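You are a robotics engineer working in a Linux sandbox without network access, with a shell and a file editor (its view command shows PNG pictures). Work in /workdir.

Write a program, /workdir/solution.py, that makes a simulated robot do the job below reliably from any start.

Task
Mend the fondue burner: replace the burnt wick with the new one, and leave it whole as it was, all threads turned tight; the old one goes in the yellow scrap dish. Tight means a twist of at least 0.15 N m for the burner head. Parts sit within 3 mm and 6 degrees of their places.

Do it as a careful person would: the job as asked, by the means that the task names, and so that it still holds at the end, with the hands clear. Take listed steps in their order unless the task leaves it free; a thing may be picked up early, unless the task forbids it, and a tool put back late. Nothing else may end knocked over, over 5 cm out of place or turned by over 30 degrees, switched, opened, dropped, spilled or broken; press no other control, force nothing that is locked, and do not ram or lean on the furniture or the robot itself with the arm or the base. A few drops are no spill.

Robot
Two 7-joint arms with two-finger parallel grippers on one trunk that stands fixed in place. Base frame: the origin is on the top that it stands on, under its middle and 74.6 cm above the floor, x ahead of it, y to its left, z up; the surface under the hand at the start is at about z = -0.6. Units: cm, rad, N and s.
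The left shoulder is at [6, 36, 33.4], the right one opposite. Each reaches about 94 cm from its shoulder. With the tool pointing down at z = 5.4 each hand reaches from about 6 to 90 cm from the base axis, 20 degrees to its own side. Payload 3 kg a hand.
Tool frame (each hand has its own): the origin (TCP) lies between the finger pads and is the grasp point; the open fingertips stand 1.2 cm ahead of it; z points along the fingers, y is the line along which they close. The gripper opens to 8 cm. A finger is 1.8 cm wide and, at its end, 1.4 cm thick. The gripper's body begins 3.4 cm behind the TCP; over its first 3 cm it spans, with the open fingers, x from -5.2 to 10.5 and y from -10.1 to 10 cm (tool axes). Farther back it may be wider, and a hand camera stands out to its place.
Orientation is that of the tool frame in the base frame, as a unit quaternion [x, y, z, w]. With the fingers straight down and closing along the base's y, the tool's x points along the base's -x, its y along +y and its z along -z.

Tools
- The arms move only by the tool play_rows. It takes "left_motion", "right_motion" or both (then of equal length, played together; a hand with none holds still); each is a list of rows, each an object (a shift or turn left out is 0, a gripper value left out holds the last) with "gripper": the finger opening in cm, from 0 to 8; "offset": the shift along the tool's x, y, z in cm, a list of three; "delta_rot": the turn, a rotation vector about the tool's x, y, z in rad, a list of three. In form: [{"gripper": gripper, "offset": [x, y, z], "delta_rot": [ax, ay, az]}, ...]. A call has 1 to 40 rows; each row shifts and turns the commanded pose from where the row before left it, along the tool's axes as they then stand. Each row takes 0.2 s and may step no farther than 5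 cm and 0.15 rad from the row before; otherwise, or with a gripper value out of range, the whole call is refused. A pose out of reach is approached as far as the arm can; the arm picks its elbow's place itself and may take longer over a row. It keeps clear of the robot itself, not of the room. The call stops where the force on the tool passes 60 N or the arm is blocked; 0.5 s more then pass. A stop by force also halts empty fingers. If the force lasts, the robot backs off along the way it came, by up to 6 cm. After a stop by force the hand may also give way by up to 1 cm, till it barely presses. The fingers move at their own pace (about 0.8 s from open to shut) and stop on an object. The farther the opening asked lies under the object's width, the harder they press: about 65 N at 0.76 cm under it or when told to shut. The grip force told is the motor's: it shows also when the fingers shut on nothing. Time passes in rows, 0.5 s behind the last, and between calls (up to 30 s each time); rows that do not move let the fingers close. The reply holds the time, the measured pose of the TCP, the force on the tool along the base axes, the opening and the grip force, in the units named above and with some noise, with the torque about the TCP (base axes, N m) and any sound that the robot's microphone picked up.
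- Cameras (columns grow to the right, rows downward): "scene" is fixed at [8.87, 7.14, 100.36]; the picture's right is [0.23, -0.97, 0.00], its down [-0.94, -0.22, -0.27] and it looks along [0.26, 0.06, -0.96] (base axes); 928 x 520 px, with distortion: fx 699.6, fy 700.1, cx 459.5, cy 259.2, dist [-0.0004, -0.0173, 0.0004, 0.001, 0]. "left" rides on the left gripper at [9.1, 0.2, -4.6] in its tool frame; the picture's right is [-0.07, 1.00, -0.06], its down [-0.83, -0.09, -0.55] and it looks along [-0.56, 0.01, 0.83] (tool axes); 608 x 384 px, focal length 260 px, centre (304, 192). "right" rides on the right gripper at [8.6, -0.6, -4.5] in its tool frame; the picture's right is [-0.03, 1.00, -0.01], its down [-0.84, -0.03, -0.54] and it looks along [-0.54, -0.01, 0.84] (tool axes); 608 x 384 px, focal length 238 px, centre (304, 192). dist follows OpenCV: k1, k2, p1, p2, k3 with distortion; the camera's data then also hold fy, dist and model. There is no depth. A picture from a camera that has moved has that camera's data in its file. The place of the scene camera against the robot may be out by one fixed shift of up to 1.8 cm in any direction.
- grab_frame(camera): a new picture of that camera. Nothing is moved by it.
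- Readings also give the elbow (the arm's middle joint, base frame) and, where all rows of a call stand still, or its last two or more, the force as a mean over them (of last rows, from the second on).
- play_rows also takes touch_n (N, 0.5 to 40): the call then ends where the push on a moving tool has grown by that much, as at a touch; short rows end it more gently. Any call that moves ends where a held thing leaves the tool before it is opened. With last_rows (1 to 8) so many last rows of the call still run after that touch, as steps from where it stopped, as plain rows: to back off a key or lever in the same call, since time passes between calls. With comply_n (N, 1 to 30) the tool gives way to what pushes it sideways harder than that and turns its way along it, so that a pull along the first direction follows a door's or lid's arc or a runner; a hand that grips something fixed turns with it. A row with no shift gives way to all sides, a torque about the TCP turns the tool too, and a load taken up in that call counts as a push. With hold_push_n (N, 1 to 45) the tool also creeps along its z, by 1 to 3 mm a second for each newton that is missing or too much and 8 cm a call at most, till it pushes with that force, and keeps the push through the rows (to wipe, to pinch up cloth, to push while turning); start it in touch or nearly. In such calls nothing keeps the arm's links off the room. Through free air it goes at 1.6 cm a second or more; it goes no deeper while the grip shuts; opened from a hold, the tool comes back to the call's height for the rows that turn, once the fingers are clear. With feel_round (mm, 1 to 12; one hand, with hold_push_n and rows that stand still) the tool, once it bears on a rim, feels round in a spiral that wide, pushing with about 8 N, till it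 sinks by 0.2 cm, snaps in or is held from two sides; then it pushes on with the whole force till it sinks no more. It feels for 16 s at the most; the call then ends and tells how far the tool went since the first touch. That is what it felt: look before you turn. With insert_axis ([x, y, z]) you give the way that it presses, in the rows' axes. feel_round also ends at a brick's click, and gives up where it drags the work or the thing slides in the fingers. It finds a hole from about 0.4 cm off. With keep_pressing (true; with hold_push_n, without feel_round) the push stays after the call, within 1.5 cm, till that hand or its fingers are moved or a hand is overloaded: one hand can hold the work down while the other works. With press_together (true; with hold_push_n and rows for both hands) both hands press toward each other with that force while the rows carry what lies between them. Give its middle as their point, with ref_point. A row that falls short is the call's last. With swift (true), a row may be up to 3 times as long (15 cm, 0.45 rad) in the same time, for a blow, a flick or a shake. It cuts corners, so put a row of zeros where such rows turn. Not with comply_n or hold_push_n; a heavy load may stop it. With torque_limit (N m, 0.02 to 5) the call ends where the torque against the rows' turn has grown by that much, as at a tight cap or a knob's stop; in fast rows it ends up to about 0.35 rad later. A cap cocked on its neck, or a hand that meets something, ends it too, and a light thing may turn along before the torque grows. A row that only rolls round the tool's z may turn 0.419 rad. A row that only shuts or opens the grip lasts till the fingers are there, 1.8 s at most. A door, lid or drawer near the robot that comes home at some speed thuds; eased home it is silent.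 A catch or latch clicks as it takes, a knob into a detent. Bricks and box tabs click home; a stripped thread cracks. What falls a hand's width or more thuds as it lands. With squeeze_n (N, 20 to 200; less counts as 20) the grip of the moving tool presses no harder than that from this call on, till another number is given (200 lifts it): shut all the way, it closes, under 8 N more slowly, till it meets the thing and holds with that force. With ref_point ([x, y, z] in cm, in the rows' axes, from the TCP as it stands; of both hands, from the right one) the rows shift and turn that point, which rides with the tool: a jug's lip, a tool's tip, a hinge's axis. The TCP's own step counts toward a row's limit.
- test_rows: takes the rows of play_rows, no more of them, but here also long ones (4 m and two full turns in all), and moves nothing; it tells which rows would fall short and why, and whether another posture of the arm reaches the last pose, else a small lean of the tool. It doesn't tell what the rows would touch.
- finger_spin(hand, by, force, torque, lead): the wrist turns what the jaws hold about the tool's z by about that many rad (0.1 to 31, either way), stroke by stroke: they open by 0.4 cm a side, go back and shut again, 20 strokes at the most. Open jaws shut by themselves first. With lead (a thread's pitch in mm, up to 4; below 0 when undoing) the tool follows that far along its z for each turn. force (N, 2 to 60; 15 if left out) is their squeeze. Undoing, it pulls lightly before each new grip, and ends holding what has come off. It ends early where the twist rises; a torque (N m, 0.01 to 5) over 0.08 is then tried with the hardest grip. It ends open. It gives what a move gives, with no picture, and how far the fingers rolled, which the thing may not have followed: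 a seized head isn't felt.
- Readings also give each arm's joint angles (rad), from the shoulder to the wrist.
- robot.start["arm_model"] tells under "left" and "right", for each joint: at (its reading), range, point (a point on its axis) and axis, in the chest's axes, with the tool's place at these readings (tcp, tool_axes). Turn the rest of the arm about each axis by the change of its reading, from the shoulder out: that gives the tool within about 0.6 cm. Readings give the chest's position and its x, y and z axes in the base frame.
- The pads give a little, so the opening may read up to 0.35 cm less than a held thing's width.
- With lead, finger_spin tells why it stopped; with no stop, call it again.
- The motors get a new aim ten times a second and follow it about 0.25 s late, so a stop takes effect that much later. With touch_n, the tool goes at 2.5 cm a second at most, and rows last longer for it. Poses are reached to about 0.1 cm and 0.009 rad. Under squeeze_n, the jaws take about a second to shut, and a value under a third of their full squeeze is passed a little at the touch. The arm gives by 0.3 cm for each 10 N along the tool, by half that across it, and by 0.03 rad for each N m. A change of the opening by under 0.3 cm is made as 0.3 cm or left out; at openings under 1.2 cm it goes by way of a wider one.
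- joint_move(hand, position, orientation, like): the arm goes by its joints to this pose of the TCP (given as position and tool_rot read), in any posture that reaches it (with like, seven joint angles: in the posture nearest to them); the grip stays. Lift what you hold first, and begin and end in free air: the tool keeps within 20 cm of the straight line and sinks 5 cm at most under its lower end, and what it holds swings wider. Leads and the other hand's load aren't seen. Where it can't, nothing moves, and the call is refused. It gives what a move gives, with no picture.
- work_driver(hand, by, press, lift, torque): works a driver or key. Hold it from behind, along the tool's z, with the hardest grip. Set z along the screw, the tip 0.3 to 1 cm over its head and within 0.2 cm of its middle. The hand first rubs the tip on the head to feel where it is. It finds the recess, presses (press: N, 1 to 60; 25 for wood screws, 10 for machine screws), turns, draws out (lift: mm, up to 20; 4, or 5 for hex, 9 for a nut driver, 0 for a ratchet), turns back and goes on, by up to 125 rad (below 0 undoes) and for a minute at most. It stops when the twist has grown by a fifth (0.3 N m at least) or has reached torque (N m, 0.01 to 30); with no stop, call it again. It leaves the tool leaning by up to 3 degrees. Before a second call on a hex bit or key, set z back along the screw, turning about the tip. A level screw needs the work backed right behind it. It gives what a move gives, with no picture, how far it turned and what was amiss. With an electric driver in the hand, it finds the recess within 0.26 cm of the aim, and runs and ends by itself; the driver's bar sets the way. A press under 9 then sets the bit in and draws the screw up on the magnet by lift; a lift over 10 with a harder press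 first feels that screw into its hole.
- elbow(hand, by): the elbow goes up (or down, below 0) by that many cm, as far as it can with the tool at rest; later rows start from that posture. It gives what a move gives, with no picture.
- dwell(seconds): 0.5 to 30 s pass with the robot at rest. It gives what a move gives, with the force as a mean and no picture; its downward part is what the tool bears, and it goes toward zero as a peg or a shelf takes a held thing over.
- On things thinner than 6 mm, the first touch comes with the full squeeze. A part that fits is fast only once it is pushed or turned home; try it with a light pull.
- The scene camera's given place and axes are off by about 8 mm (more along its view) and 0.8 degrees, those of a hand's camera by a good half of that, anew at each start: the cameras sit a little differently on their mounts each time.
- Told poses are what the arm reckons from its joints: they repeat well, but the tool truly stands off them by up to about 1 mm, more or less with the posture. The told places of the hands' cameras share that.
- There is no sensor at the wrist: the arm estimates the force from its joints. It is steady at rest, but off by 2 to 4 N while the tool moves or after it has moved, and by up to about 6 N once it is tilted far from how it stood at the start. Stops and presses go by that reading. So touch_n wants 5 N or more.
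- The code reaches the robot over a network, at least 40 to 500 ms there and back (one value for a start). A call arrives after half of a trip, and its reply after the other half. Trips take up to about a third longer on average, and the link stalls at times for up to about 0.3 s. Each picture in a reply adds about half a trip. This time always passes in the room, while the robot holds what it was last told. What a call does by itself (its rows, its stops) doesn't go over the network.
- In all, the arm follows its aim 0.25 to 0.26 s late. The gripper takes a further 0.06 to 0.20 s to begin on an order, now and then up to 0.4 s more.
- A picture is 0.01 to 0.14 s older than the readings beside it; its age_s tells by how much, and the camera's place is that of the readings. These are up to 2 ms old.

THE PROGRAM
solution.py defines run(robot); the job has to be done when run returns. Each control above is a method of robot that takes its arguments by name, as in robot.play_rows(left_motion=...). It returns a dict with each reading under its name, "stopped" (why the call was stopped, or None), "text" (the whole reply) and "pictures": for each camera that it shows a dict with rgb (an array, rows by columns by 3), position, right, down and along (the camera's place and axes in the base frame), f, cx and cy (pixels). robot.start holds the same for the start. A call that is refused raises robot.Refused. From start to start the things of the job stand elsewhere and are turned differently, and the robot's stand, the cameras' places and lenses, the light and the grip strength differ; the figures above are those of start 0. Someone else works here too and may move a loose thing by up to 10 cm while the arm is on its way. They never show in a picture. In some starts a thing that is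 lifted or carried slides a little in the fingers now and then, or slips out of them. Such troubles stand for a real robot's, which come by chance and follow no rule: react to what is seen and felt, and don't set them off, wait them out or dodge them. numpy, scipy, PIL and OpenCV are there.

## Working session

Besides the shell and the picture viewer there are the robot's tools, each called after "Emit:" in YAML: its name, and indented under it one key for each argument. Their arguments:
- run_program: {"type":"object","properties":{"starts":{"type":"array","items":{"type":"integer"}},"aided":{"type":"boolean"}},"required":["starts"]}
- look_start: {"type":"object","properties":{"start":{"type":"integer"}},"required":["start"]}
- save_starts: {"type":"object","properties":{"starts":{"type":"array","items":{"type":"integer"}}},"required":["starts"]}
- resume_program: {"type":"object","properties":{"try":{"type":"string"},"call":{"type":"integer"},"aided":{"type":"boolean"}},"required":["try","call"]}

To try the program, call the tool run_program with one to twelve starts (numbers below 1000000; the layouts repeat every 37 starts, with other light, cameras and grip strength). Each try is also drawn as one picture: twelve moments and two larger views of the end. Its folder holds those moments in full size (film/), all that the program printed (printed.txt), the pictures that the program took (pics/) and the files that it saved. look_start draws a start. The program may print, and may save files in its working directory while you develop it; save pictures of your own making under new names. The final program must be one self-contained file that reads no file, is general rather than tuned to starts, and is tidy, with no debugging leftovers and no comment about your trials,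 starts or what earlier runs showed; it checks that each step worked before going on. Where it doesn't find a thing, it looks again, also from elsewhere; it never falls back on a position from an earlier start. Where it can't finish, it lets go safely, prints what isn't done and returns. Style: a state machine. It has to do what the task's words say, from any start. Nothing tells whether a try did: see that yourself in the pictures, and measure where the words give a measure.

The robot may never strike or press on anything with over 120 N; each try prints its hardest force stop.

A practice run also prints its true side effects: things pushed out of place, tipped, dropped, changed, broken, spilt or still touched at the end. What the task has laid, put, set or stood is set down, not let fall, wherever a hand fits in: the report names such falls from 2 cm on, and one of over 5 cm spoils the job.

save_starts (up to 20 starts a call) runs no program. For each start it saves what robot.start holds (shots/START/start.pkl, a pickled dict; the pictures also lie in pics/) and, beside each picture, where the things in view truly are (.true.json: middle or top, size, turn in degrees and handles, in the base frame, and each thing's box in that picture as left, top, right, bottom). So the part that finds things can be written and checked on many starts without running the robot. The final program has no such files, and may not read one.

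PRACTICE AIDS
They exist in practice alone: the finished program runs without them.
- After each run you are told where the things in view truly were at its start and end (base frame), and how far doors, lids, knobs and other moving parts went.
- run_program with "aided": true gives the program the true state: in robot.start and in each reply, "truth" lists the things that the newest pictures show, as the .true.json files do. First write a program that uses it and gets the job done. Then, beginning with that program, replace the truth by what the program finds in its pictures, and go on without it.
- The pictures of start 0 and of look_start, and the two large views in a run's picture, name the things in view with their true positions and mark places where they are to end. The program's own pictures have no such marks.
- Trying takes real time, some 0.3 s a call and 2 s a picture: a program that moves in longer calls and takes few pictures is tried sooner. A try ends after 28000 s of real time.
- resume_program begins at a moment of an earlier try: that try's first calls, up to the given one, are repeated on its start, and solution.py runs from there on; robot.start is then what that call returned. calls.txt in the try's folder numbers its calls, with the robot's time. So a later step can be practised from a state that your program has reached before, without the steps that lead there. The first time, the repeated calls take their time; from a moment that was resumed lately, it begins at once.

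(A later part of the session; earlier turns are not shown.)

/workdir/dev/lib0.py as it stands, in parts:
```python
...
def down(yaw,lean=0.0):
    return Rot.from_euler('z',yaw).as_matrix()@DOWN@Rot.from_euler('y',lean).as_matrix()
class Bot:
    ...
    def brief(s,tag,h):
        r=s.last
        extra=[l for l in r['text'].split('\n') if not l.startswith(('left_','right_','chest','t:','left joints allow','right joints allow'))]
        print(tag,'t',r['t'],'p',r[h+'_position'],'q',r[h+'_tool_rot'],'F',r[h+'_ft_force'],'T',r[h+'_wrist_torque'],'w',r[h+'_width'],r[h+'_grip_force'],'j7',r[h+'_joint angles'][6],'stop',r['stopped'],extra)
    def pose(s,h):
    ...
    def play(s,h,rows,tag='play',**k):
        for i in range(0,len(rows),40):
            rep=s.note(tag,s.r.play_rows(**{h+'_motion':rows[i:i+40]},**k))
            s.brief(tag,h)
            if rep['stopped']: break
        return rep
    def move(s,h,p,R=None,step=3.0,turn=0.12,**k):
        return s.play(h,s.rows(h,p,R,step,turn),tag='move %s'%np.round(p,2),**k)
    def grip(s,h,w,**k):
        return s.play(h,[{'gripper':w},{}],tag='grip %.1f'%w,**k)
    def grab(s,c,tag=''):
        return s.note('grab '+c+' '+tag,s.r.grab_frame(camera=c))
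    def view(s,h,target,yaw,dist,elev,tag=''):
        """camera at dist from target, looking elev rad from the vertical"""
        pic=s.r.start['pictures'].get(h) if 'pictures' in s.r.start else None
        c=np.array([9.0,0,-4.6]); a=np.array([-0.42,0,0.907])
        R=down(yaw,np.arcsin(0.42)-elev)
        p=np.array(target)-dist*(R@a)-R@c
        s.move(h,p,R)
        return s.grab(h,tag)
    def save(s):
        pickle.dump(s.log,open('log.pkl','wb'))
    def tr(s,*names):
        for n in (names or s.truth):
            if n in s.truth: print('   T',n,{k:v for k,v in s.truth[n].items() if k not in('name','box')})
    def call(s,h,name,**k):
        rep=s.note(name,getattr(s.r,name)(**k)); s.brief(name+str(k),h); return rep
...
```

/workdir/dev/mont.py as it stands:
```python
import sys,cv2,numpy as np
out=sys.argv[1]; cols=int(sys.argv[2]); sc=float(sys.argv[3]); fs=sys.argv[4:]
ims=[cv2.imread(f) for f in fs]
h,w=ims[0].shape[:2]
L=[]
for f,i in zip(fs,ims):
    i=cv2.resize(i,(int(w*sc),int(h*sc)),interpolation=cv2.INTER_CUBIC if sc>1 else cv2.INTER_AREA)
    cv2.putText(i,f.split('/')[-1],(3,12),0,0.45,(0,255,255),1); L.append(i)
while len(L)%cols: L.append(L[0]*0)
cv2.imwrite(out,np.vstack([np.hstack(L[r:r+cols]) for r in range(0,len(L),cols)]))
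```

Emit:
resume_program:
  try: "runs/004_start0"
  call: 49
  aided: true

```text
start 0: the program ran to its end; ended at 123 s after 8 calls; force stops 0; side effects: fb head is still touched; picture: runs/005_start0/film.png
truly, at the start (base frame, cm): new wick middle [28.9, 20.5, 2.0], turned 20.0 degrees; snuffer middle [35.2, 0.4, 7.4], turned -93.0 degrees; pot support middle [36.3, 0.3, 9.6], turned -93.0 degrees; burner head middle [35.2, 0.4, 4.9], turned -93.0 degrees; yellow scrap dish top [40.8, 22.6, 1.0], turned -110.0 degrees; fondue burner leaflet middle [63.1, 10.8, 12.7], turned -96.0 degrees; scrap dish middle [40.8, 22.6, 1.6], turned 70.0 degrees
truly, at the end (base frame, cm): new wick middle [28.9, 20.5, 2.0], turned 20.0 degrees; snuffer middle [24.2, -9.0, 1.9], turned -86.0 degrees; pot support middle [35.0, -19.6, 1.2], turned -93.0 degrees; burner head middle [35.3, 0.6, 5.9], turned 176.0 degrees; yellow scrap dish top [40.8, 22.6, 1.0], turned -110.0 degrees; burner stand middle [35.3, 0.5, 5.4], turned -82.0 degrees; green work board middle [35.2, 0.4, 0.0], turned -93.0 degrees; scrap dish middle [40.8, 22.6, 1.6], turned 70.0 degrees; fondue burner leaflet middle [63.1, 10.8, 12.7], turned -96.0 degrees
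grip 3.6 t 69.1 p [35.19, 0.41, 7.25] q [0.027, 1.0, 0.0, -0.001] F [-0.4, 0.9, 1.3] T [-0.06, -0.15, 0.23] w 3.62 0.3 j7 1.058 stop None []
move [35.2  0.4  6.5] t 70.5 p [35.19, 0.41, 7.25] q [0.027, 1.0, 0.0, -0.001] F [0.0, 0.6, 1.0] T [-0.05, -0.13, 0.22] w 3.62 0.0 j7 1.058 stop stopped in row 3 (left hand): the force on the tool changed by as much as was asked; the commanded pose now lies on the row's line, as far along as the tool got ["stopped in row 3 (left hand): the force on the tool changed by as much as was asked; the commanded pose now lies on the row's line, as far along as the tool got"]
play t 71.5 p [35.2, 0.41, 7.35] q [0.027, 1.0, 0.0, -0.001] F [-0.5, 0.9, 0.6] T [-0.09, -0.19, 0.17] w 3.62 0.0 j7 1.054 stop None []
grip 0.0 t 72.8 p [35.2, 0.42, 7.33] q [0.023, 1.0, 0.001, 0.003] F [-1.1, 0.3, 0.6] T [-0.08, -0.23, 0.25] w 2.53 65.3 j7 1.075 stop None []
finger_spin{'hand': 'left', 'by': -25, 'force': 40, 'lead': -3, 'torque': 1.0} t 121.5 p [35.26, 0.52, 8.39] q [-0.693, 0.721, 0.004, -0.002] F [-1.1, 2.1, -1.3] T [-0.32, -0.13, 0.06] w 2.53 35.9 j7 2.082 stop it has come off its thread and is still held ['fingers rolled: -10.996', 'strokes: 5', 'stopped: it has come off its thread and is still held']
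dict_keys(['stopped', 'text', 't', 'left_position', 'left_tool_rot', 'left_ft_force', 'left_wrist_torque', 'left_width', 'left_grip_force', 'left_joint angles', 'left_elbow', 'right_position', 'right_tool_rot', 'right_ft_force', 'right_wrist_torque', 'right_width', 'right_grip_force', 'right_joint angles', 'right_elbow', 'chest position', 'chest axes', 'fingers rolled', 'strokes', 'truth', 'pictures'])
   T burner head {'centre': [35.3, 0.6, 5.9], 'size': [5.0, 5.0, 3.7], 'yaw': 176.0, 'tilt': 0, 'foot_top_z': [4.0, 7.8]}
   T burner stand {'centre': [35.3, 0.5, 5.4], 'size': [16.2, 16.2, 9.5], 'yaw': -82.0, 'tilt': 0, 'foot_top_z': [0.6, 10.1]}
   T burner head {'centre': [35.3, 0.6, 5.9], 'size': [5.0, 5.0, 3.7], 'yaw': 176.0, 'tilt': 0, 'foot_top_z': [4.0, 7.7]}
   T burner stand {'centre': [35.3, 0.5, 5.4], 'size': [16.2, 16.2, 9.5], 'yaw': -82.0, 'tilt': 0, 'foot_top_z': [0.6, 10.1]}
```

```bash
cd /workdir; cat runs/005_start0/calls.txt | tail -9; sed -i "s/'left joints allow',/'stopped','left joints allow',/; s/'stop',r\['stopped'\]/'stop',(r['stopped'] or '')[:110]/" dev/lib0.py
cat > dev/e4.py <<'E'
def run(robot):
    b=Bot(robot); h='left'
    def yaws():
        b.grab(h); print('      head',b.truth['burner head']['yaw'],b.truth['burner head']['foot_top_z'],'stand',b.truth['burner stand']['yaw'],b.truth['burner stand']['centre'])
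    try:
        b.play(h,[{}]*6,tag='press',hold_push_n=30,keep_pressing=True)
        for i in range(8):
            b.play(h,[{'delta_rot':[0,0,-0.02]}]*2+[{},{}],tag='undo',hold_push_n=30,keep_pressing=True); yaws()
        for i in range(3):
            b.play(h,[{'delta_rot':[0,0,-0.1]}]*5+[{},{}],tag='undo .5',hold_push_n=30,keep_pressing=True); yaws()
        b.play(h,[{'delta_rot':[0,0,0.1]}]*14+[{},{}],tag='do 1.4',hold_push_n=30,keep_pressing=True); yaws()
        for i in range(24):
            b.play(h,[{'delta_rot':[0,0,0.025]}]*2+[{},{}],tag='do',hold_push_n=40,keep_pressing=True); yaws()
    finally:
        pass
E
cat dev/lib0.py dev/e4.py > solution.py
```

```text
49 67.4 s grab_frame
50 69.1 s play_rows
51 70.5 s play_rows
52 71.5 s play_rows
53 72.8 s play_rows
54 73.1 s grab_frame
55 121.5 s finger_spin
56 121.8 s grab_frame
57 122.2 s grab_frame
```

Emit:
resume_program:
  try: "runs/005_start0"
  call: 54
  aided: true

```text
start 0: the program ran to its end; ended at 153 s after 73 calls; force stops 0; side effects: fb head is still touched; picture: runs/006_start0/film.png
truly, at the start (base frame, cm): new wick middle [28.9, 20.5, 2.0], turned 20.0 degrees; snuffer middle [35.2, 0.4, 7.4], turned -93.0 degrees; pot support middle [36.3, 0.3, 9.6], turned -93.0 degrees; burner head middle [35.2, 0.4, 4.9], turned -93.0 degrees; yellow scrap dish top [40.8, 22.6, 1.0], turned -110.0 degrees; fondue burner leaflet middle [63.1, 10.8, 12.7], turned -96.0 degrees; scrap dish middle [40.8, 22.6, 1.6], turned 70.0 degrees
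truly, at the end (base frame, cm): snuffer middle [24.2, -9.0, 1.9], turned -86.0 degrees; pot support middle [35.1, -19.6, 1.2], turned -93.0 degrees; burner head middle [35.6, -0.1, 4.9], turned -120.0 degrees; burnt wick middle [35.6, -0.1, 3.9], turned -119.0 degrees; burner stand middle [35.6, -0.1, 5.3], turned -120.0 degrees; green work board middle [35.2, 0.4, 0.0], turned -93.0 degrees; scrap dish middle [40.8, 22.6, 1.6], turned 70.0 degrees; fondue burner leaflet middle [63.1, 10.8, 12.7], turned -96.0 degrees
, 0.0, 0.002] F [-8.1, 8.0, 41.2] T [-0.09, -0.11, 0.91] w 2.5 65.2 j7 0.394 stop  []
      head -95.0 [3.1, 6.8] stand -95.0 [35.4, 0.2, 5.3]
do t 129.7 p [35.45, 0.17, 7.23] q [0.123, 0.992, -0.001, 0.004] F [-4.0, 6.0, 39.9] T [-0.02, -0.16, 0.99] w 2.5 65.2 j7 0.363 stop  []
      head -96.0 [3.1, 6.8] stand -96.0 [35.5, 0.2, 5.3]
do t 131.7 p [35.48, 0.13, 7.23] q [0.147, 0.989, -0.001, 0.004] F [-4.4, 5.6, 40.0] T [-0.08, -0.15, 0.95] w 2.5 65.8 j7 0.319 stop  []
      head -98.0 [3.1, 6.8] stand -98.0 [35.5, 0.1, 5.3]
do t 133.8 p [35.51, 0.12, 7.22] q [0.171, 0.985, -0.001, 0.004] F [-3.0, 3.0, 39.1] T [-0.11, -0.15, 1.02] w 2.5 65.5 j7 0.276 stop  []
      head -99.0 [3.1, 6.8] stand -99.0 [35.5, 0.1, 5.3]
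do t 135.8 p [35.51, 0.11, 7.22] q [0.196, 0.981, -0.002, 0.003] F [-3.8, 3.2, 41.8] T [0.02, -0.2, 1.09] w 2.46 64.8 j7 0.229 stop  []
      head -101.0 [3.1, 6.8] stand -101.0 [35.5, 0.1, 5.3]
do t 137.8 p [35.54, 0.09, 7.22] q [0.218, 0.976, -0.001, 0.005] F [-1.4, 2.8, 38.9] T [-0.06, -0.17, 1.05] w 2.46 64.9 j7 0.194 stop  []
      head -102.0 [3.1, 6.8] stand -102.0 [35.6, 0.1, 5.3]
do t 139.8 p [35.53, 0.06, 7.23] q [0.245, 0.969, -0.001, 0.005] F [-3.8, 4.0, 42.0] T [-0.05, -0.21, 1.11] w 2.46 65.4 j7 0.145 stop  []
      head -105.0 [3.1, 6.8] stand -105.0 [35.6, 0.0, 5.3]
do t 141.8 p [35.53, 0.05, 7.23] q [0.269, 0.963, -0.002, 0.006] F [-1.1, 0.6, 39.9] T [-0.01, -0.14, 1.23] w 2.46 64.8 j7 0.103 stop  []
      head -107.0 [3.1, 6.8] stand -107.0 [35.6, 0.0, 5.3]
do t 143.8 p [35.54, 0.06, 7.23] q [0.293, 0.956, -0.001, 0.004] F [-3.5, 3.1, 40.3] T [-0.09, -0.16, 1.26] w 2.46 64.7 j7 0.059 stop  []
      head -110.0 [3.1, 6.8] stand -110.0 [35.6, 0.0, 5.3]
do t 145.9 p [35.52, 0.03, 7.23] q [0.316, 0.949, -0.002, 0.006] F [-3.0, 1.0, 39.9] T [-0.15, -0.02, 1.25] w 2.46 64.7 j7 0.019 stop  []
      head -112.0 [3.1, 6.8] stand -112.0 [35.6, 0.0, 5.3]
do t 147.9 p [35.54, 0.04, 7.23] q [0.338, 0.941, -0.002, 0.006] F [-3.1, 0.5, 39.7] T [-0.11, -0.07, 1.29] w 2.46 64.9 j7 -0.023 stop  []
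      head -115.0 [3.1, 6.8] stand -115.0 [35.6, 0.0, 5.3]
do t 149.9 p [35.56, -0.01, 7.24] q [0.363, 0.932, -0.003, 0.007] F [-2.7, 0.9, 38.8] T [-0.19, 0.01, 1.22] w 2.46 64.8 j7 -0.068 stop  []
      head -117.0 [3.1, 6.8] stand -117.0 [35.6, 0.0, 5.3]
do t 152.0 p [35.57, -0.04, 7.24] q [0.383, 0.924, -0.002, 0.006] F [-2.4, 0.6, 39.0] T [-0.07, 0.03, 1.25] w 2.46 64.5 j7 -0.106 stop  []
      head -120.0 [3.1, 6.8] stand -120.0 [35.6, -0.1, 5.3]
```

```bash
cd /workdir; cut -c1-260 runs/006_start0/printed.txt
```

```text
press t 75.3 p [35.19, 0.41, 7.33] q [0.023, 1.0, 0.001, 0.003] F [-8.3, 9.4, 31.6] T [0.05, -0.06, 0.27] w 2.53 65.2 j7 1.077 stop  []
undo t 76.8 p [35.19, 0.41, 7.34] q [0.012, 1.0, 0.001, 0.003] F [-7.0, 9.0, 29.0] T [-0.02, -0.03, -0.17] w 2.53 64.9 j7 1.096 stop  []
      head -92.0 [3.1, 6.8] stand -93.0 [35.2, 0.4, 5.3]
undo t 78.9 p [35.2, 0.4, 7.34] q [-0.008, 1.0, 0.001, 0.003] F [-7.2, 10.2, 31.7] T [0.0, 0.04, -0.21] w 2.53 64.8 j7 1.133 stop  []
      head -89.0 [3.1, 6.8] stand -93.0 [35.2, 0.4, 5.3]
undo t 80.9 p [35.2, 0.4, 7.34] q [-0.032, 0.999, 0.001, 0.004] F [-8.1, 9.3, 28.2] T [0.08, -0.27, -0.11] w 2.53 65.3 j7 1.173 stop  []
      head -87.0 [3.1, 6.8] stand -93.0 [35.2, 0.4, 5.3]
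undo t 82.9 p [35.2, 0.4, 7.34] q [-0.051, 0.999, 0.001, 0.004] F [-8.2, 10.2, 31.1] T [0.0, -0.04, -0.12] w 2.53 64.6 j7 1.206 stop  []
      head -84.0 [3.1, 6.8] stand -93.0 [35.2, 0.4, 5.3]
undo t 85.0 p [35.2, 0.39, 7.35] q [-0.07, 0.998, 0.001, 0.003] F [-8.2, 9.6, 28.5] T [0.05, -0.14, -0.09] w 2.53 64.8 j7 1.241 stop  []
      head -82.0 [3.1, 6.8] stand -93.0 [35.2, 0.4, 5.3]
undo t 87.0 p [35.21, 0.39, 7.35] q [-0.09, 0.996, 0.001, 0.004] F [-9.0, 10.0, 31.4] T [0.02, -0.14, -0.04] w 2.53 65.1 j7 1.276 stop  []
      head -80.0 [3.1, 6.8] stand -93.0 [35.2, 0.4, 5.3]
undo t 89.0 p [35.21, 0.39, 7.35] q [-0.11, 0.994, 0.001, 0.004] F [-7.5, 9.5, 29.0] T [0.08, -0.02, 0.01] w 2.53 64.5 j7 1.312 stop  []
      head -78.0 [3.1, 6.8] stand -93.0 [35.2, 0.4, 5.3]
undo t 91.0 p [35.21, 0.38, 7.35] q [-0.132, 0.991, 0.001, 0.004] F [-7.6, 8.6, 29.4] T [0.13, -0.07, 0.01] w 2.53 64.9 j7 1.349 stop  []
      head -75.0 [3.1, 6.8] stand -93.0 [35.2, 0.4, 5.3]
undo .5 t 93.7 p [35.22, 0.37, 7.37] q [-0.375, 0.927, 0.002, 0.004] F [-7.0, 9.2, 28.3] T [0.05, -0.03, 0.07] w 2.53 65.2 j7 1.787 stop  []
      head -46.0 [3.1, 6.8] stand -93.0 [35.2, 0.4, 5.3]
undo .5 t 96.3 p [35.24, 0.34, 7.39] q [-0.592, 0.806, 0.001, 0.001] F [-6.9, 7.9, 29.7] T [0.02, -0.01, 0.02] w 2.53 64.7 j7 2.096 stop  []
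      head -18.0 [3.1, 6.8] stand -93.0 [35.2, 0.4, 5.3]
undo .5 t 98.9 p [35.24, 0.34, 7.42] q [0.773, -0.635, 0.001, 0.002] F [-7.3, 5.8, 32.5] T [-0.09, -0.08, 0.01] w 2.53 65.4 j7 2.108 stop  []
      head 11.0 [3.1, 6.9] stand -93.0 [35.2, 0.4, 5.3]
do 1.4 t 103.3 p [35.23, 0.35, 7.35] q [-0.184, 0.983, 0.0, 0.0] F [-6.9, 6.6, 29.4] T [0.1, -0.14, 0.17] w 2.53 64.7 j7 0.885 stop  []
      head -69.0 [3.1, 6.8] stand -93.0 [35.2, 0.4, 5.3]
do t 105.4 p [35.23, 0.35, 7.35] q [-0.161, 0.987, 0.0, -0.001] F [-8.5, 8.2, 39.1] T [0.18, -0.02, 0.21] w 2.53 64.7 j7 0.846 stop  []
      head -72.0 [3.1, 6.8] stand -93.0 [35.3, 0.4, 5.3]
do t 107.4 p [35.23, 0.35, 7.34] q [-0.139, 0.99, 0.0, -0.001] F [-9.2, 7.9, 38.8] T [0.26, -0.06, 0.24] w 2.53 65.2 j7 0.806 stop  []
      head -74.0 [3.1, 6.8] stand -93.0 [35.3, 0.4, 5.3]
do t 109.4 p [35.23, 0.35, 7.34] q [-0.112, 0.994, 0.0, 0.001] F [-9.6, 7.2, 38.8] T [0.25, -0.11, 0.3] w 2.53 65.2 j7 0.763 stop  []
      head -77.0 [3.1, 6.8] stand -93.0 [35.3, 0.4, 5.3]
do t 111.5 p [35.23, 0.35, 7.34] q [-0.089, 0.996, 0.0, 0.001] F [-9.8, 8.2, 41.1] T [0.23, -0.1, 0.29] w 2.53 64.9 j7 0.723 stop  []
      head -80.0 [3.1, 6.8] stand -93.0 [35.3, 0.4, 5.3]
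do t 113.5 p [35.23, 0.36, 7.33] q [-0.065, 0.998, 0.0, 0.001] F [-10.2, 8.1, 40.8] T [0.27, -0.24, 0.27] w 2.53 65.1 j7 0.682 stop  []
      head -83.0 [3.1, 6.8] stand -93.0 [35.3, 0.4, 5.3]
do t 115.5 p [35.23, 0.36, 7.33] q [-0.042, 0.999, 0.0, 0.001] F [-10.9, 8.8, 40.3] T [0.02, -0.32, 0.27] w 2.53 65.6 j7 0.642 stop  []
      head -85.0 [3.1, 6.8] stand -93.0 [35.3, 0.4, 5.3]
do t 117.5 p [35.24, 0.36, 7.33] q [-0.014, 1.0, 0.0, 0.001] F [-9.6, 7.6, 38.1] T [0.19, -0.22, 0.26] w 2.53 65.3 j7 0.595 stop  []
      head -89.0 [3.1, 6.8] stand -93.0 [35.3, 0.4, 5.3]
do t 119.6 p [35.24, 0.36, 7.33] q [0.01, 1.0, -0.001, 0.002] F [-9.1, 8.3, 37.3] T [0.09, -0.16, 0.34] w 2.53 65.5 j7 0.553 stop  []
      head -91.0 [3.1, 6.8] stand -93.0 [35.3, 0.4, 5.3]
do t 121.6 p [35.27, 0.35, 7.32] q [0.027, 1.0, -0.003, 0.002] F [-10.5, 9.3, 39.8] T [-0.18, -0.22, 0.7] w 2.53 64.8 j7 0.517 stop  []
      head -93.0 [3.1, 6.8] stand -93.0 [35.3, 0.3, 5.3]
do t 123.6 p [35.27, 0.35, 7.29] q [0.05, 0.999, -0.001, 0.001] F [-6.9, 10.0, 39.9] T [-0.05, -0.13, 0.76] w 2.53 65.2 j7 0.483 stop  []
      head -93.0 [3.1, 6.8] stand -93.0 [35.3, 0.3, 5.3]
do t 125.7 p [35.3, 0.34, 7.23] q [0.077, 0.997, 0.0, 0.002] F [-7.5, 9.0, 39.8] T [0.07, -0.15, 0.68] w 2.5 64.6 j7 0.438 stop  []
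      head -93.0 [3.1, 6.8] stand -93.0 [35.3, 0.3, 5.3]
do t 127.7 p [35.38, 0.25, 7.25] q [0.101, 0.995, 0.0, 0.002] F [-8.1, 8.0, 41.2] T [-0.09, -0.11, 0.91] w 2.5 65.2 j7 0.394 stop  []
      head -95.0 [3.1, 6.8] stand -95.0 [35.4, 0.2, 5.3]
do t 129.7 p [35.45, 0.17, 7.23] q [0.123, 0.992, -0.001, 0.004] F [-4.0, 6.0, 39.9] T [-0.02, -0.16, 0.99] w 2.5 65.2 j7 0.363 stop  []
      head -96.0 [3.1, 6.8] stand -96.0 [35.5, 0.2, 5.3]
do t 131.7 p [35.48, 0.13, 7.23] q [0.147, 0.989, -0.001, 0.004] F [-4.4, 5.6, 40.0] T [-0.08, -0.15, 0.95] w 2.5 65.8 j7 0.319 stop  []
      head -98.0 [3.1, 6.8] stand -98.0 [35.5, 0.1, 5.3]
do t 133.8 p [35.51, 0.12, 7.22] q [0.171, 0.985, -0.001, 0.004] F [-3.0, 3.0, 39.1] T [-0.11, -0.15, 1.02] w 2.5 65.5 j7 0.276 stop  []
      head -99.0 [3.1, 6.8] stand -99.0 [35.5, 0.1, 5.3]
do t 135.8 p [35.51, 0.11, 7.22] q [0.196, 0.981, -0.002, 0.003] F [-3.8, 3.2, 41.8] T [0.02, -0.2, 1.09] w 2.46 64.8 j7 0.229 stop  []
      head -101.0 [3.1, 6.8] stand -101.0 [35.5, 0.1, 5.3]
do t 137.8 p [35.54, 0.09, 7.22] q [0.218, 0.976, -0.001, 0.005] F [-1.4, 2.8, 38.9] T [-0.06, -0.17, 1.05] w 2.46 64.9 j7 0.194 stop  []
      head -102.0 [3.1, 6.8] stand -102.0 [35.6, 0.1, 5.3]
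do t 139.8 p [35.53, 0.06, 7.23] q [0.245, 0.969, -0.001, 0.005] F [-3.8, 4.0, 42.0] T [-0.05, -0.21, 1.11] w 2.46 65.4 j7 0.145 stop  []
      head -105.0 [3.1, 6.8] stand -105.0 [35.6, 0.0, 5.3]
do t 141.8 p [35.53, 0.05, 7.23] q [0.269, 0.963, -0.002, 0.006] F [-1.1, 0.6, 39.9] T [-0.01, -0.14, 1.23] w 2.46 64.8 j7 0.103 stop  []
      head -107.0 [3.1, 6.8] stand -107.0 [35.6, 0.0, 5.3]
do t 143.8 p [35.54, 0.06, 7.23] q [0.293, 0.956, -0.001, 0.004] F [-3.5, 3.1, 40.3] T [-0.09, -0.16, 1.26] w 2.46 64.7 j7 0.059 stop  []
      head -110.0 [3.1, 6.8] stand -110.0 [35.6, 0.0, 5.3]
do t 145.9 p [35.52, 0.03, 7.23] q [0.316, 0.949, -0.002, 0.006] F [-3.0, 1.0, 39.9] T [-0.15, -0.02, 1.25] w 2.46 64.7 j7 0.019 stop  []
      head -112.0 [3.1, 6.8] stand -112.0 [35.6, 0.0, 5.3]
do t 147.9 p [35.54, 0.04, 7.23] q [0.338, 0.941, -0.002, 0.006] F [-3.1, 0.5, 39.7] T [-0.11, -0.07, 1.29] w 2.46 64.9 j7 -0.023 stop  []
      head -115.0 [3.1, 6.8] stand -115.0 [35.6, 0.0, 5.3]
do t 149.9 p [35.56, -0.01, 7.24] q [0.363, 0.932, -0.003, 0.007] F [-2.7, 0.9, 38.8] T [-0.19, 0.01, 1.22] w 2.46 64.8 j7 -0.068 stop  []
      head -117.0 [3.1, 6.8] stand -117.0 [35.6, 0.0, 5.3]
do t 152.0 p [35.57, -0.04, 7.24] q [0.383, 0.924, -0.002, 0.006] F [-2.4, 0.6, 39.0] T [-0.07, 0.03, 1.25] w 2.46 64.5 j7 -0.106 stop  []
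      head -120.0 [3.1, 6.8] stand -120.0 [35.6, -0.1, 5.3]
```

```bash
cd /workdir; cat > dev/e5.py <<'E'
def run(robot):
    b=Bot(robot); h='left'
    try:
        b.call(h,'dwell',seconds=0.5)
        c=np.array([35.27,0.52,0]); yaw=np.radians(8); y0=np.radians(-3)
        u=np.array([np.cos(y0),np.sin(y0),0]); v=np.array([-u[1],u[0],0]); R=down(yaw)
        b.move(h,c+11*Z,step=0.4,touch_n=10)
        b.grab(h,'held head');b.tr('burner head')
        b.move(h,c+15.5*Z,step=1)
        b.move(h,c+15.5*Z,R,step=1)
        b.grab(h,'held head');b.tr('burner head')
        s=c+11.5*v-7*u
        b.move(h,s+15.5*Z,step=1.5)
        b.grab(h,'held head');b.tr('burner head')
        s=c-19*v+10*u
        b.move(h,s+15.5*Z,step=1.5)
        b.move(h,s+6*Z,step=1.5)
        b.move(h,s+4*Z,step=0.2,touch_n=6)
        b.grab(h,'down head');b.tr('burner head')
        b.grip(h,5)
        b.move(h,s+15*Z)
        b.view(h,s+3*Z,yaw,16,0.45,'parked head')
        b.view(h,c+5*Z,yaw,16,0.1,'old wick')
        b.view(h,c+5*Z,yaw,14,0.7,'old wick')
        b.grip(h,7)
        for y in (yaw-np.pi/6,yaw):
            b.move(h,c+11*Z,down(y))
            b.move(h,c+7.5*Z,down(y),step=0.5,touch_n=8)
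            b.move(h,c+4.5*Z,down(y),step=0.2,touch_n=6)
            b.grab(h,'pins');b.tr('burner stand','burnt wick')
            b.move(h,c+9*Z,down(y))
        b.grip(h,4.0)
        b.move(h,c+7*Z,R,step=0.5)
        b.move(h,c+4.5*Z,R,step=0.2,touch_n=6)
        b.play(h,[{'offset':[0,0,-0.15]}])
        b.grip(h,0,squeeze_n=20)
        b.grab(h,'grip old');b.tr('burnt wick')
        b.move(h,c+9*Z,R,step=0.3,touch_n=12)
        b.grab(h,'held old');b.tr('burnt wick')
        b.move(h,c+14*Z,R,step=1)
        d=np.array([40.8,22.6,0])
        b.move(h,d+14*Z,R,step=1.5)
        b.grab(h,'held old');b.tr('burnt wick')
        b.move(h,d+5.5*Z,R,step=1.5)
        b.move(h,d+3*Z,R,step=0.2,touch_n=6)
        b.grip(h,4.6)
        b.move(h,d+15*Z,R)
        b.view(h,d+2*Z,yaw,16,0.3,'dish')
        b.move(h,d+15*Z,R)
        b.view(h,c+4*Z,yaw,17,0.1,'cup')
        b.view(h,c+4*Z,yaw,15,0.7,'cup')
        b.move(h,c+8*Z,R); b.grab(h,'cup'); b.tr()
    finally:
        b.save()
E
cat dev/lib0.py dev/e5.py > solution.py
```

```text
(no output)
```

Emit:
resume_program:
  try: "runs/005_start0"
  call: 57
  aided: true

```text
start 0: the program ran to its end; ended at 214 s after 55 calls; force stops 0; side effects: none; picture: runs/007_start0/film.png
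truly, at the start (base frame, cm): new wick middle [28.9, 20.5, 2.0], turned 20.0 degrees; snuffer middle [35.2, 0.4, 7.4], turned -93.0 degrees; pot support middle [36.3, 0.3, 9.6], turned -93.0 degrees; burner head middle [35.2, 0.4, 4.9], turned -93.0 degrees; yellow scrap dish top [40.8, 22.6, 1.0], turned -110.0 degrees; fondue burner leaflet middle [63.1, 10.8, 12.7], turned -96.0 degrees; scrap dish middle [40.8, 22.6, 1.6], turned 70.0 degrees
truly, at the end (base frame, cm): new wick middle [28.9, 20.5, 2.0], turned 20.0 degrees; pot support middle [35.0, -19.6, 1.2], turned -93.0 degrees; burner head middle [44.3, -19.0, 2.4], turned 97.0 degrees; burnt wick middle [40.8, 22.5, 2.4], turned -81.0 degrees; yellow scrap dish top [40.8, 22.6, 1.0], turned -110.0 degrees; burner stand middle [35.3, 0.5, 5.4], turned -81.0 degrees; green work board middle [35.2, 0.4, 0.0], turned -93.0 degrees; scrap dish middle [40.8, 22.6, 1.6], turned 70.0 degrees; fondue burner leaflet middle [63.1, 10.8, 12.7], turned -96.0 degrees
 -0.001] F [-1.0, 0.7, 0.5] T [-0.02, -0.28, 0.24] w 3.33 17.8 j7 -0.164 stop stopped in row 11 (left hand): the force on the tool changed by as much as was asked; the commanded pose now l []
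grip 4.6 t 199.8 p [40.85, 22.54, 3.87] q [-0.07, 0.998, 0.002, -0.002] F [-1.0, 0.8, 0.1] T [-0.01, -0.26, 0.24] w 4.64 0.2 j7 -0.164 stop  []
move [40.8 22.6 15. ] t 202.4 p [40.75, 22.63, 15.0] q [-0.071, 0.998, -0.001, -0.001] F [-0.5, 1.1, 1.6] T [-0.09, -0.12, 0.23] w 4.64 0.0 j7 0.834 stop  []
move [44.34 23.1  11.52] t 204.6 p [44.32, 23.13, 11.47] q [-0.068, 0.996, -0.004, -0.063] F [-1.2, 2.0, 0.6] T [-0.36, -0.31, 0.12] w 4.64 0.0 j7 0.108 stop  []
move [40.8 22.6 15. ] t 206.5 p [40.82, 22.61, 15.04] q [-0.071, 0.998, -0.001, -0.002] F [0.5, 2.2, 0.9] T [-0.2, 0.11, 0.1] w 4.64 0.0 j7 0.079 stop  []
move [40.52  1.26 13.61] t 208.9 p [40.48, 1.22, 13.59] q [-0.068, 0.984, -0.008, -0.164] F [-0.5, 1.0, -0.1] T [-0.13, -0.04, 0.09] w 4.64 0.0 j7 0.349 stop  []
move [35.5   0.55 13.4 ] t 211.1 p [35.5, 0.63, 13.46] q [-0.069, 0.989, 0.006, 0.133] F [-1.4, -0.2, 0.9] T [0.18, -0.14, 0.06] w 4.64 0.2 j7 0.747 stop  []
move [35.27  0.52  8.  ] t 213.0 p [35.19, 0.44, 7.99] q [-0.072, 0.997, 0.001, -0.004] F [-0.8, 1.7, 0.6] T [-0.22, -0.18, 0.05] w 4.64 0.1 j7 0.501 stop  []
   T snuffer {'centre': [24.2, -9.0, 1.9], 'size': [3.4, 3.4, 2.7], 'yaw': -86.0, 'tilt': 0, 'foot_top_z': [0.6, 3.3]}
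   T pot support {'centre': [35.0, -19.6, 1.2], 'size': [13.7, 13.3, 1.2], 'yaw': -93.0, 'tilt': 0, 'foot_top_z': [0.6, 1.7]}
   T burner head {'centre': [44.3, -19.0, 2.4], 'size': [5.0, 5.0, 3.7], 'yaw': 97.0, 'tilt': 0, 'foot_top_z': [0.6, 4.3]}
   T burnt wick {'centre': [40.8, 22.5, 2.4], 'size': [3.4, 3.4, 2.9], 'yaw': -81.0, 'tilt': 0, 'foot_top_z': [1.0, 3.8]}
   T yellow scrap dish {'top': [40.8, 22.6, 1.0], 'size': [8.4, 8.4], 'yaw': -110.0}
   T burner stand {'centre': [35.3, 0.5, 5.4], 'size': [16.2, 16.2, 9.5], 'yaw': -81.0, 'tilt': 0, 'foot_top_z': [0.6, 10.1]}
   T green work board {'centre': [35.2, 0.4, 0.0], 'size': [67.4, 27.9, 1.2], 'yaw': -93.0, 'tilt': 0, 'foot_top_z': [-0.6, 0.6]}
   T scrap dish {'centre': [40.8, 22.6, 1.6], 'size': [9.5, 9.5, 2.1], 'yaw': 70.0, 'tilt': 0, 'foot_top_z': [0.6, 2.7]}
   T fondue burner leaflet {'centre': [63.1, 10.8, 12.7], 'size': [42.0, 19.3, 26.5], 'yaw': -96.0, 'tilt': 0, 'foot_top_z': [-0.6, 25.9]}
   T new wick {'centre': [28.9, 20.5, 2.0], 'size': [3.4, 3.4, 2.9], 'yaw': 20.0, 'tilt': 0, 'foot_top_z': [0.6, 3.4]}
```

```bash
cd /workdir; cut -c1-220 runs/007_start0/printed.txt | sed -e 's/ q \[[^]]*\]//' -e 's/ T \[[^]]*\]//' | head -48; python3 dev/mont.py pics/m.png 3 1.05 $(ls runs/007_start0/pics/*left.png | tail -15)
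```

```text
dwell{'seconds': 0.5} t 123.7 p [35.27, 0.52, 8.36] F [-1.1, 2.0, -1.3] w 2.5 64.3 j7 2.082 stop  []
move [35.27  0.52 11.  ] t 125.9 p [35.28, 0.5, 11.11] F [-1.0, 0.9, -0.2] w 2.5 63.2 j7 2.073 stop  []
   T burner head {'centre': [35.3, 0.5, 8.6], 'size': [5.0, 5.0, 3.7], 'yaw': 176.0, 'tilt': 0, 'foot_top_z': [6.7, 10.5]}
move [35.27  0.52 15.5 ] t 128.1 p [35.25, 0.51, 15.47] F [0.0, 1.1, 0.5] w 2.5 63.3 j7 2.075 stop  []
move [35.27  0.52 15.5 ] t 131.3 p [35.29, 0.5, 15.5] F [-0.1, 1.6, 1.5] w 2.5 63.2 j7 0.846 stop  []
   T burner head {'centre': [35.3, 0.4, 13.0], 'size': [5.0, 5.0, 3.7], 'yaw': 97.0, 'tilt': 1, 'foot_top_z': [11.1, 14.9]}
move [28.88 12.37 15.5 ] t 134.3 p [28.83, 12.47, 15.41] F [-1.4, 0.5, 0.7] w 2.5 62.8 j7 1.415 stop  []
   T burner head {'centre': [28.9, 12.4, 13.0], 'size': [5.0, 5.0, 3.7], 'yaw': 97.0, 'tilt': 1, 'foot_top_z': [11.1, 14.9]}
move [ 44.26 -18.98  15.5 ] t 140.4 p [44.29, -19.12, 15.43] F [0.1, 0.7, -0.4] w 2.5 63.0 j7 0.749 stop  []
move [ 44.26 -18.98   6.  ] t 142.6 p [44.19, -19.02, 6.08] F [-1.4, 1.6, 0.7] w 2.5 63.4 j7 0.698 stop  []
move [ 44.26 -18.98   4.  ] t 145.0 p [44.3, -18.95, 4.97] F [-0.3, 1.0, 1.6] w 2.5 63.5 j7 0.695 stop stopped in row 8 (left hand): the force on the tool changed by a
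   T burner head {'centre': [44.3, -19.0, 2.5], 'size': [5.0, 5.0, 3.7], 'yaw': 97.0, 'tilt': 1, 'foot_top_z': [0.6, 4.4]}
grip 5.0 t 146.9 p [44.3, -18.95, 4.96] F [-0.4, 1.2, 1.1] w 4.99 0.1 j7 0.695 stop  []
move [ 44.26 -18.98  15.  ] t 148.4 p [44.24, -18.98, 15.01] F [-1.3, 2.4, 0.8] w 4.99 0.1 j7 0.749 stop  []
move [ 46.36 -18.68  12.95] t 149.4 p [46.31, -18.79, 12.99] F [-0.7, 1.6, 0.3] w 4.99 0.1 j7 0.712 stop  []
move [40.62  1.27 13.62] t 152.1 p [40.58, 1.38, 13.49] F [0.1, 1.0, -0.1] w 4.99 0.2 j7 0.391 stop  []
move [36.14  0.64 13.63] t 154.3 p [36.13, 0.62, 13.67] F [-2.1, 0.1, -0.1] w 4.99 0.2 j7 1.009 stop  []
grip 7.0 t 156.3 p [36.13, 0.6, 13.67] F [-1.9, 0.2, -0.1] w 7.01 0.0 j7 1.007 stop  []
move [35.27  0.52 11.  ] t 158.2 p [35.26, 0.47, 10.94] F [-0.4, 0.8, 1.3] w 7.01 0.0 j7 0.232 stop  []
move [35.27  0.52  7.5 ] t 160.4 p [35.3, 0.59, 7.51] F [-1.0, 1.4, 0.9] w 7.01 0.1 j7 0.122 stop  []
move [35.27  0.52  4.5 ] t 162.4 p [35.28, 0.56, 6.72] F [-1.3, 1.5, 0.4] w 7.01 0.0 j7 0.11 stop stopped in row 6 (left hand): the force on the tool changed by as mu
   T burner stand {'centre': [35.3, 0.5, 5.4], 'size': [16.2, 16.2, 9.5], 'yaw': -81.0, 'tilt': 0, 'foot_top_z': [0.6, 10.1]}
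   T burnt wick {'centre': [35.2, 0.5, 3.9], 'size': [3.4, 3.4, 2.9], 'yaw': -81.0, 'tilt': 0, 'foot_top_z': [2.5, 5.4]}
move [35.27  0.52  9.  ] t 163.8 p [35.32, 0.53, 9.02] F [-0.8, 0.7, 1.2] w 7.01 0.1 j7 0.171 stop  []
move [35.27  0.52 11.  ] t 165.6 p [35.26, 0.55, 11.0] F [-0.9, 0.7, -0.7] w 7.01 0.1 j7 0.73 stop  []
move [35.27  0.52  7.5 ] t 168.0 p [35.23, 0.5, 7.41] F [-1.0, 0.6, 0.5] w 7.01 0.0 j7 0.585 stop  []
move [35.27  0.52  4.5 ] t 171.8 p [35.21, 0.5, 4.66] F [-1.7, 1.1, 0.7] w 7.01 0.1 j7 0.517 stop  []
   T burner stand {'centre': [35.3, 0.5, 5.4], 'size': [16.2, 16.2, 9.5], 'yaw': -81.0, 'tilt': 0, 'foot_top_z': [0.6, 10.1]}
   T burnt wick {'centre': [35.2, 0.5, 3.9], 'size': [3.4, 3.4, 2.9], 'yaw': -81.0, 'tilt': 0, 'foot_top_z': [2.5, 5.3]}
move [35.27  0.52  9.  ] t 173.4 p [35.3, 0.6, 9.04] F [-0.9, 1.0, 0.3] w 7.01 0.0 j7 0.642 stop  []
grip 4.0 t 175.0 p [35.32, 0.58, 9.01] F [-0.8, 1.0, 0.3] w 4.0 0.1 j7 0.641 stop  []
move [35.27  0.52  7.  ] t 176.8 p [35.28, 0.5, 6.94] F [-0.2, 1.4, 1.6] w 4.0 0.0 j7 0.59 stop  []
move [35.27  0.52  4.5 ] t 179.9 p [35.31, 0.49, 5.26] F [-1.3, 1.6, 1.5] w 4.0 0.1 j7 0.545 stop stopped in row 12 (left hand): the force on the tool changed by as m
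play t 180.9 p [35.3, 0.48, 5.39] F [-1.3, 1.4, 0.7] w 4.0 0.0 j7 0.548 stop  []
grip 0.0 t 182.7 p [35.3, 0.48, 5.38] F [-1.3, 1.5, 0.8] w 3.33 17.3 j7 0.548 stop  []
   T burnt wick {'centre': [35.2, 0.5, 3.9], 'size': [3.4, 3.4, 2.9], 'yaw': -81.0, 'tilt': 0, 'foot_top_z': [2.5, 5.4]}
move [35.27  0.52  9.  ] t 186.6 p [35.25, 0.54, 9.04] F [-0.2, 1.0, 0.7] w 3.33 17.8 j7 0.654 stop  []
   T burnt wick {'centre': [35.2, 0.5, 7.5], 'size': [3.4, 3.4, 2.9], 'yaw': -81.0, 'tilt': 0, 'foot_top_z': [6.1, 9.0]}
move [35.27  0.52 14.  ] t 188.8 p [35.24, 0.5, 14.03] F [-1.0, 0.5, -0.1] w 3.33 18.0 j7 0.86 stop  []
move [40.8 22.6 14. ] t 192.8 p [40.74, 22.67, 13.92] F [-1.1, 0.7, 0.6] w 3.33 17.7 j7 0.857 stop  []
   T burnt wick {'centre': [40.7, 22.6, 12.5], 'size': [3.4, 3.4, 2.9], 'yaw': -81.0, 'tilt': 0, 'foot_top_z': [11.0, 13.9]}
move [40.8 22.6  5.5] t 195.3 p [40.79, 22.6, 5.52] F [-1.2, 1.0, 0.5] w 3.33 17.2 j7 -0.087 stop  []
move [40.8 22.6  3. ] t 198.4 p [40.85, 22.54, 3.87] F [-1.0, 0.7, 0.5] w 3.33 17.8 j7 -0.164 stop stopped in row 11 (left hand): the force on the tool changed by as
grip 4.6 t 199.8 p [40.85, 22.54, 3.87] F [-1.0, 0.8, 0.1] w 4.64 0.2 j7 -0.164 stop  []
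move [40.8 22.6 15. ] t 202.4 p [40.75, 22.63, 15.0] F [-0.5, 1.1, 1.6] w 4.64 0.0 j7 0.834 stop  []
move [44.34 23.1  11.52] t 204.6 p [44.32, 23.13, 11.47] F [-1.2, 2.0, 0.6] w 4.64 0.0 j7 0.108 stop  []
move [40.8 22.6 15. ] t 206.5 p [40.82, 22.61, 15.04] F [0.5, 2.2, 0.9] w 4.64 0.0 j7 0.079 stop  []
move [40.52  1.26 13.61] t 208.9 p [40.48, 1.22, 13.59] F [-0.5, 1.0, -0.1] w 4.64 0.0 j7 0.349 stop  []
```

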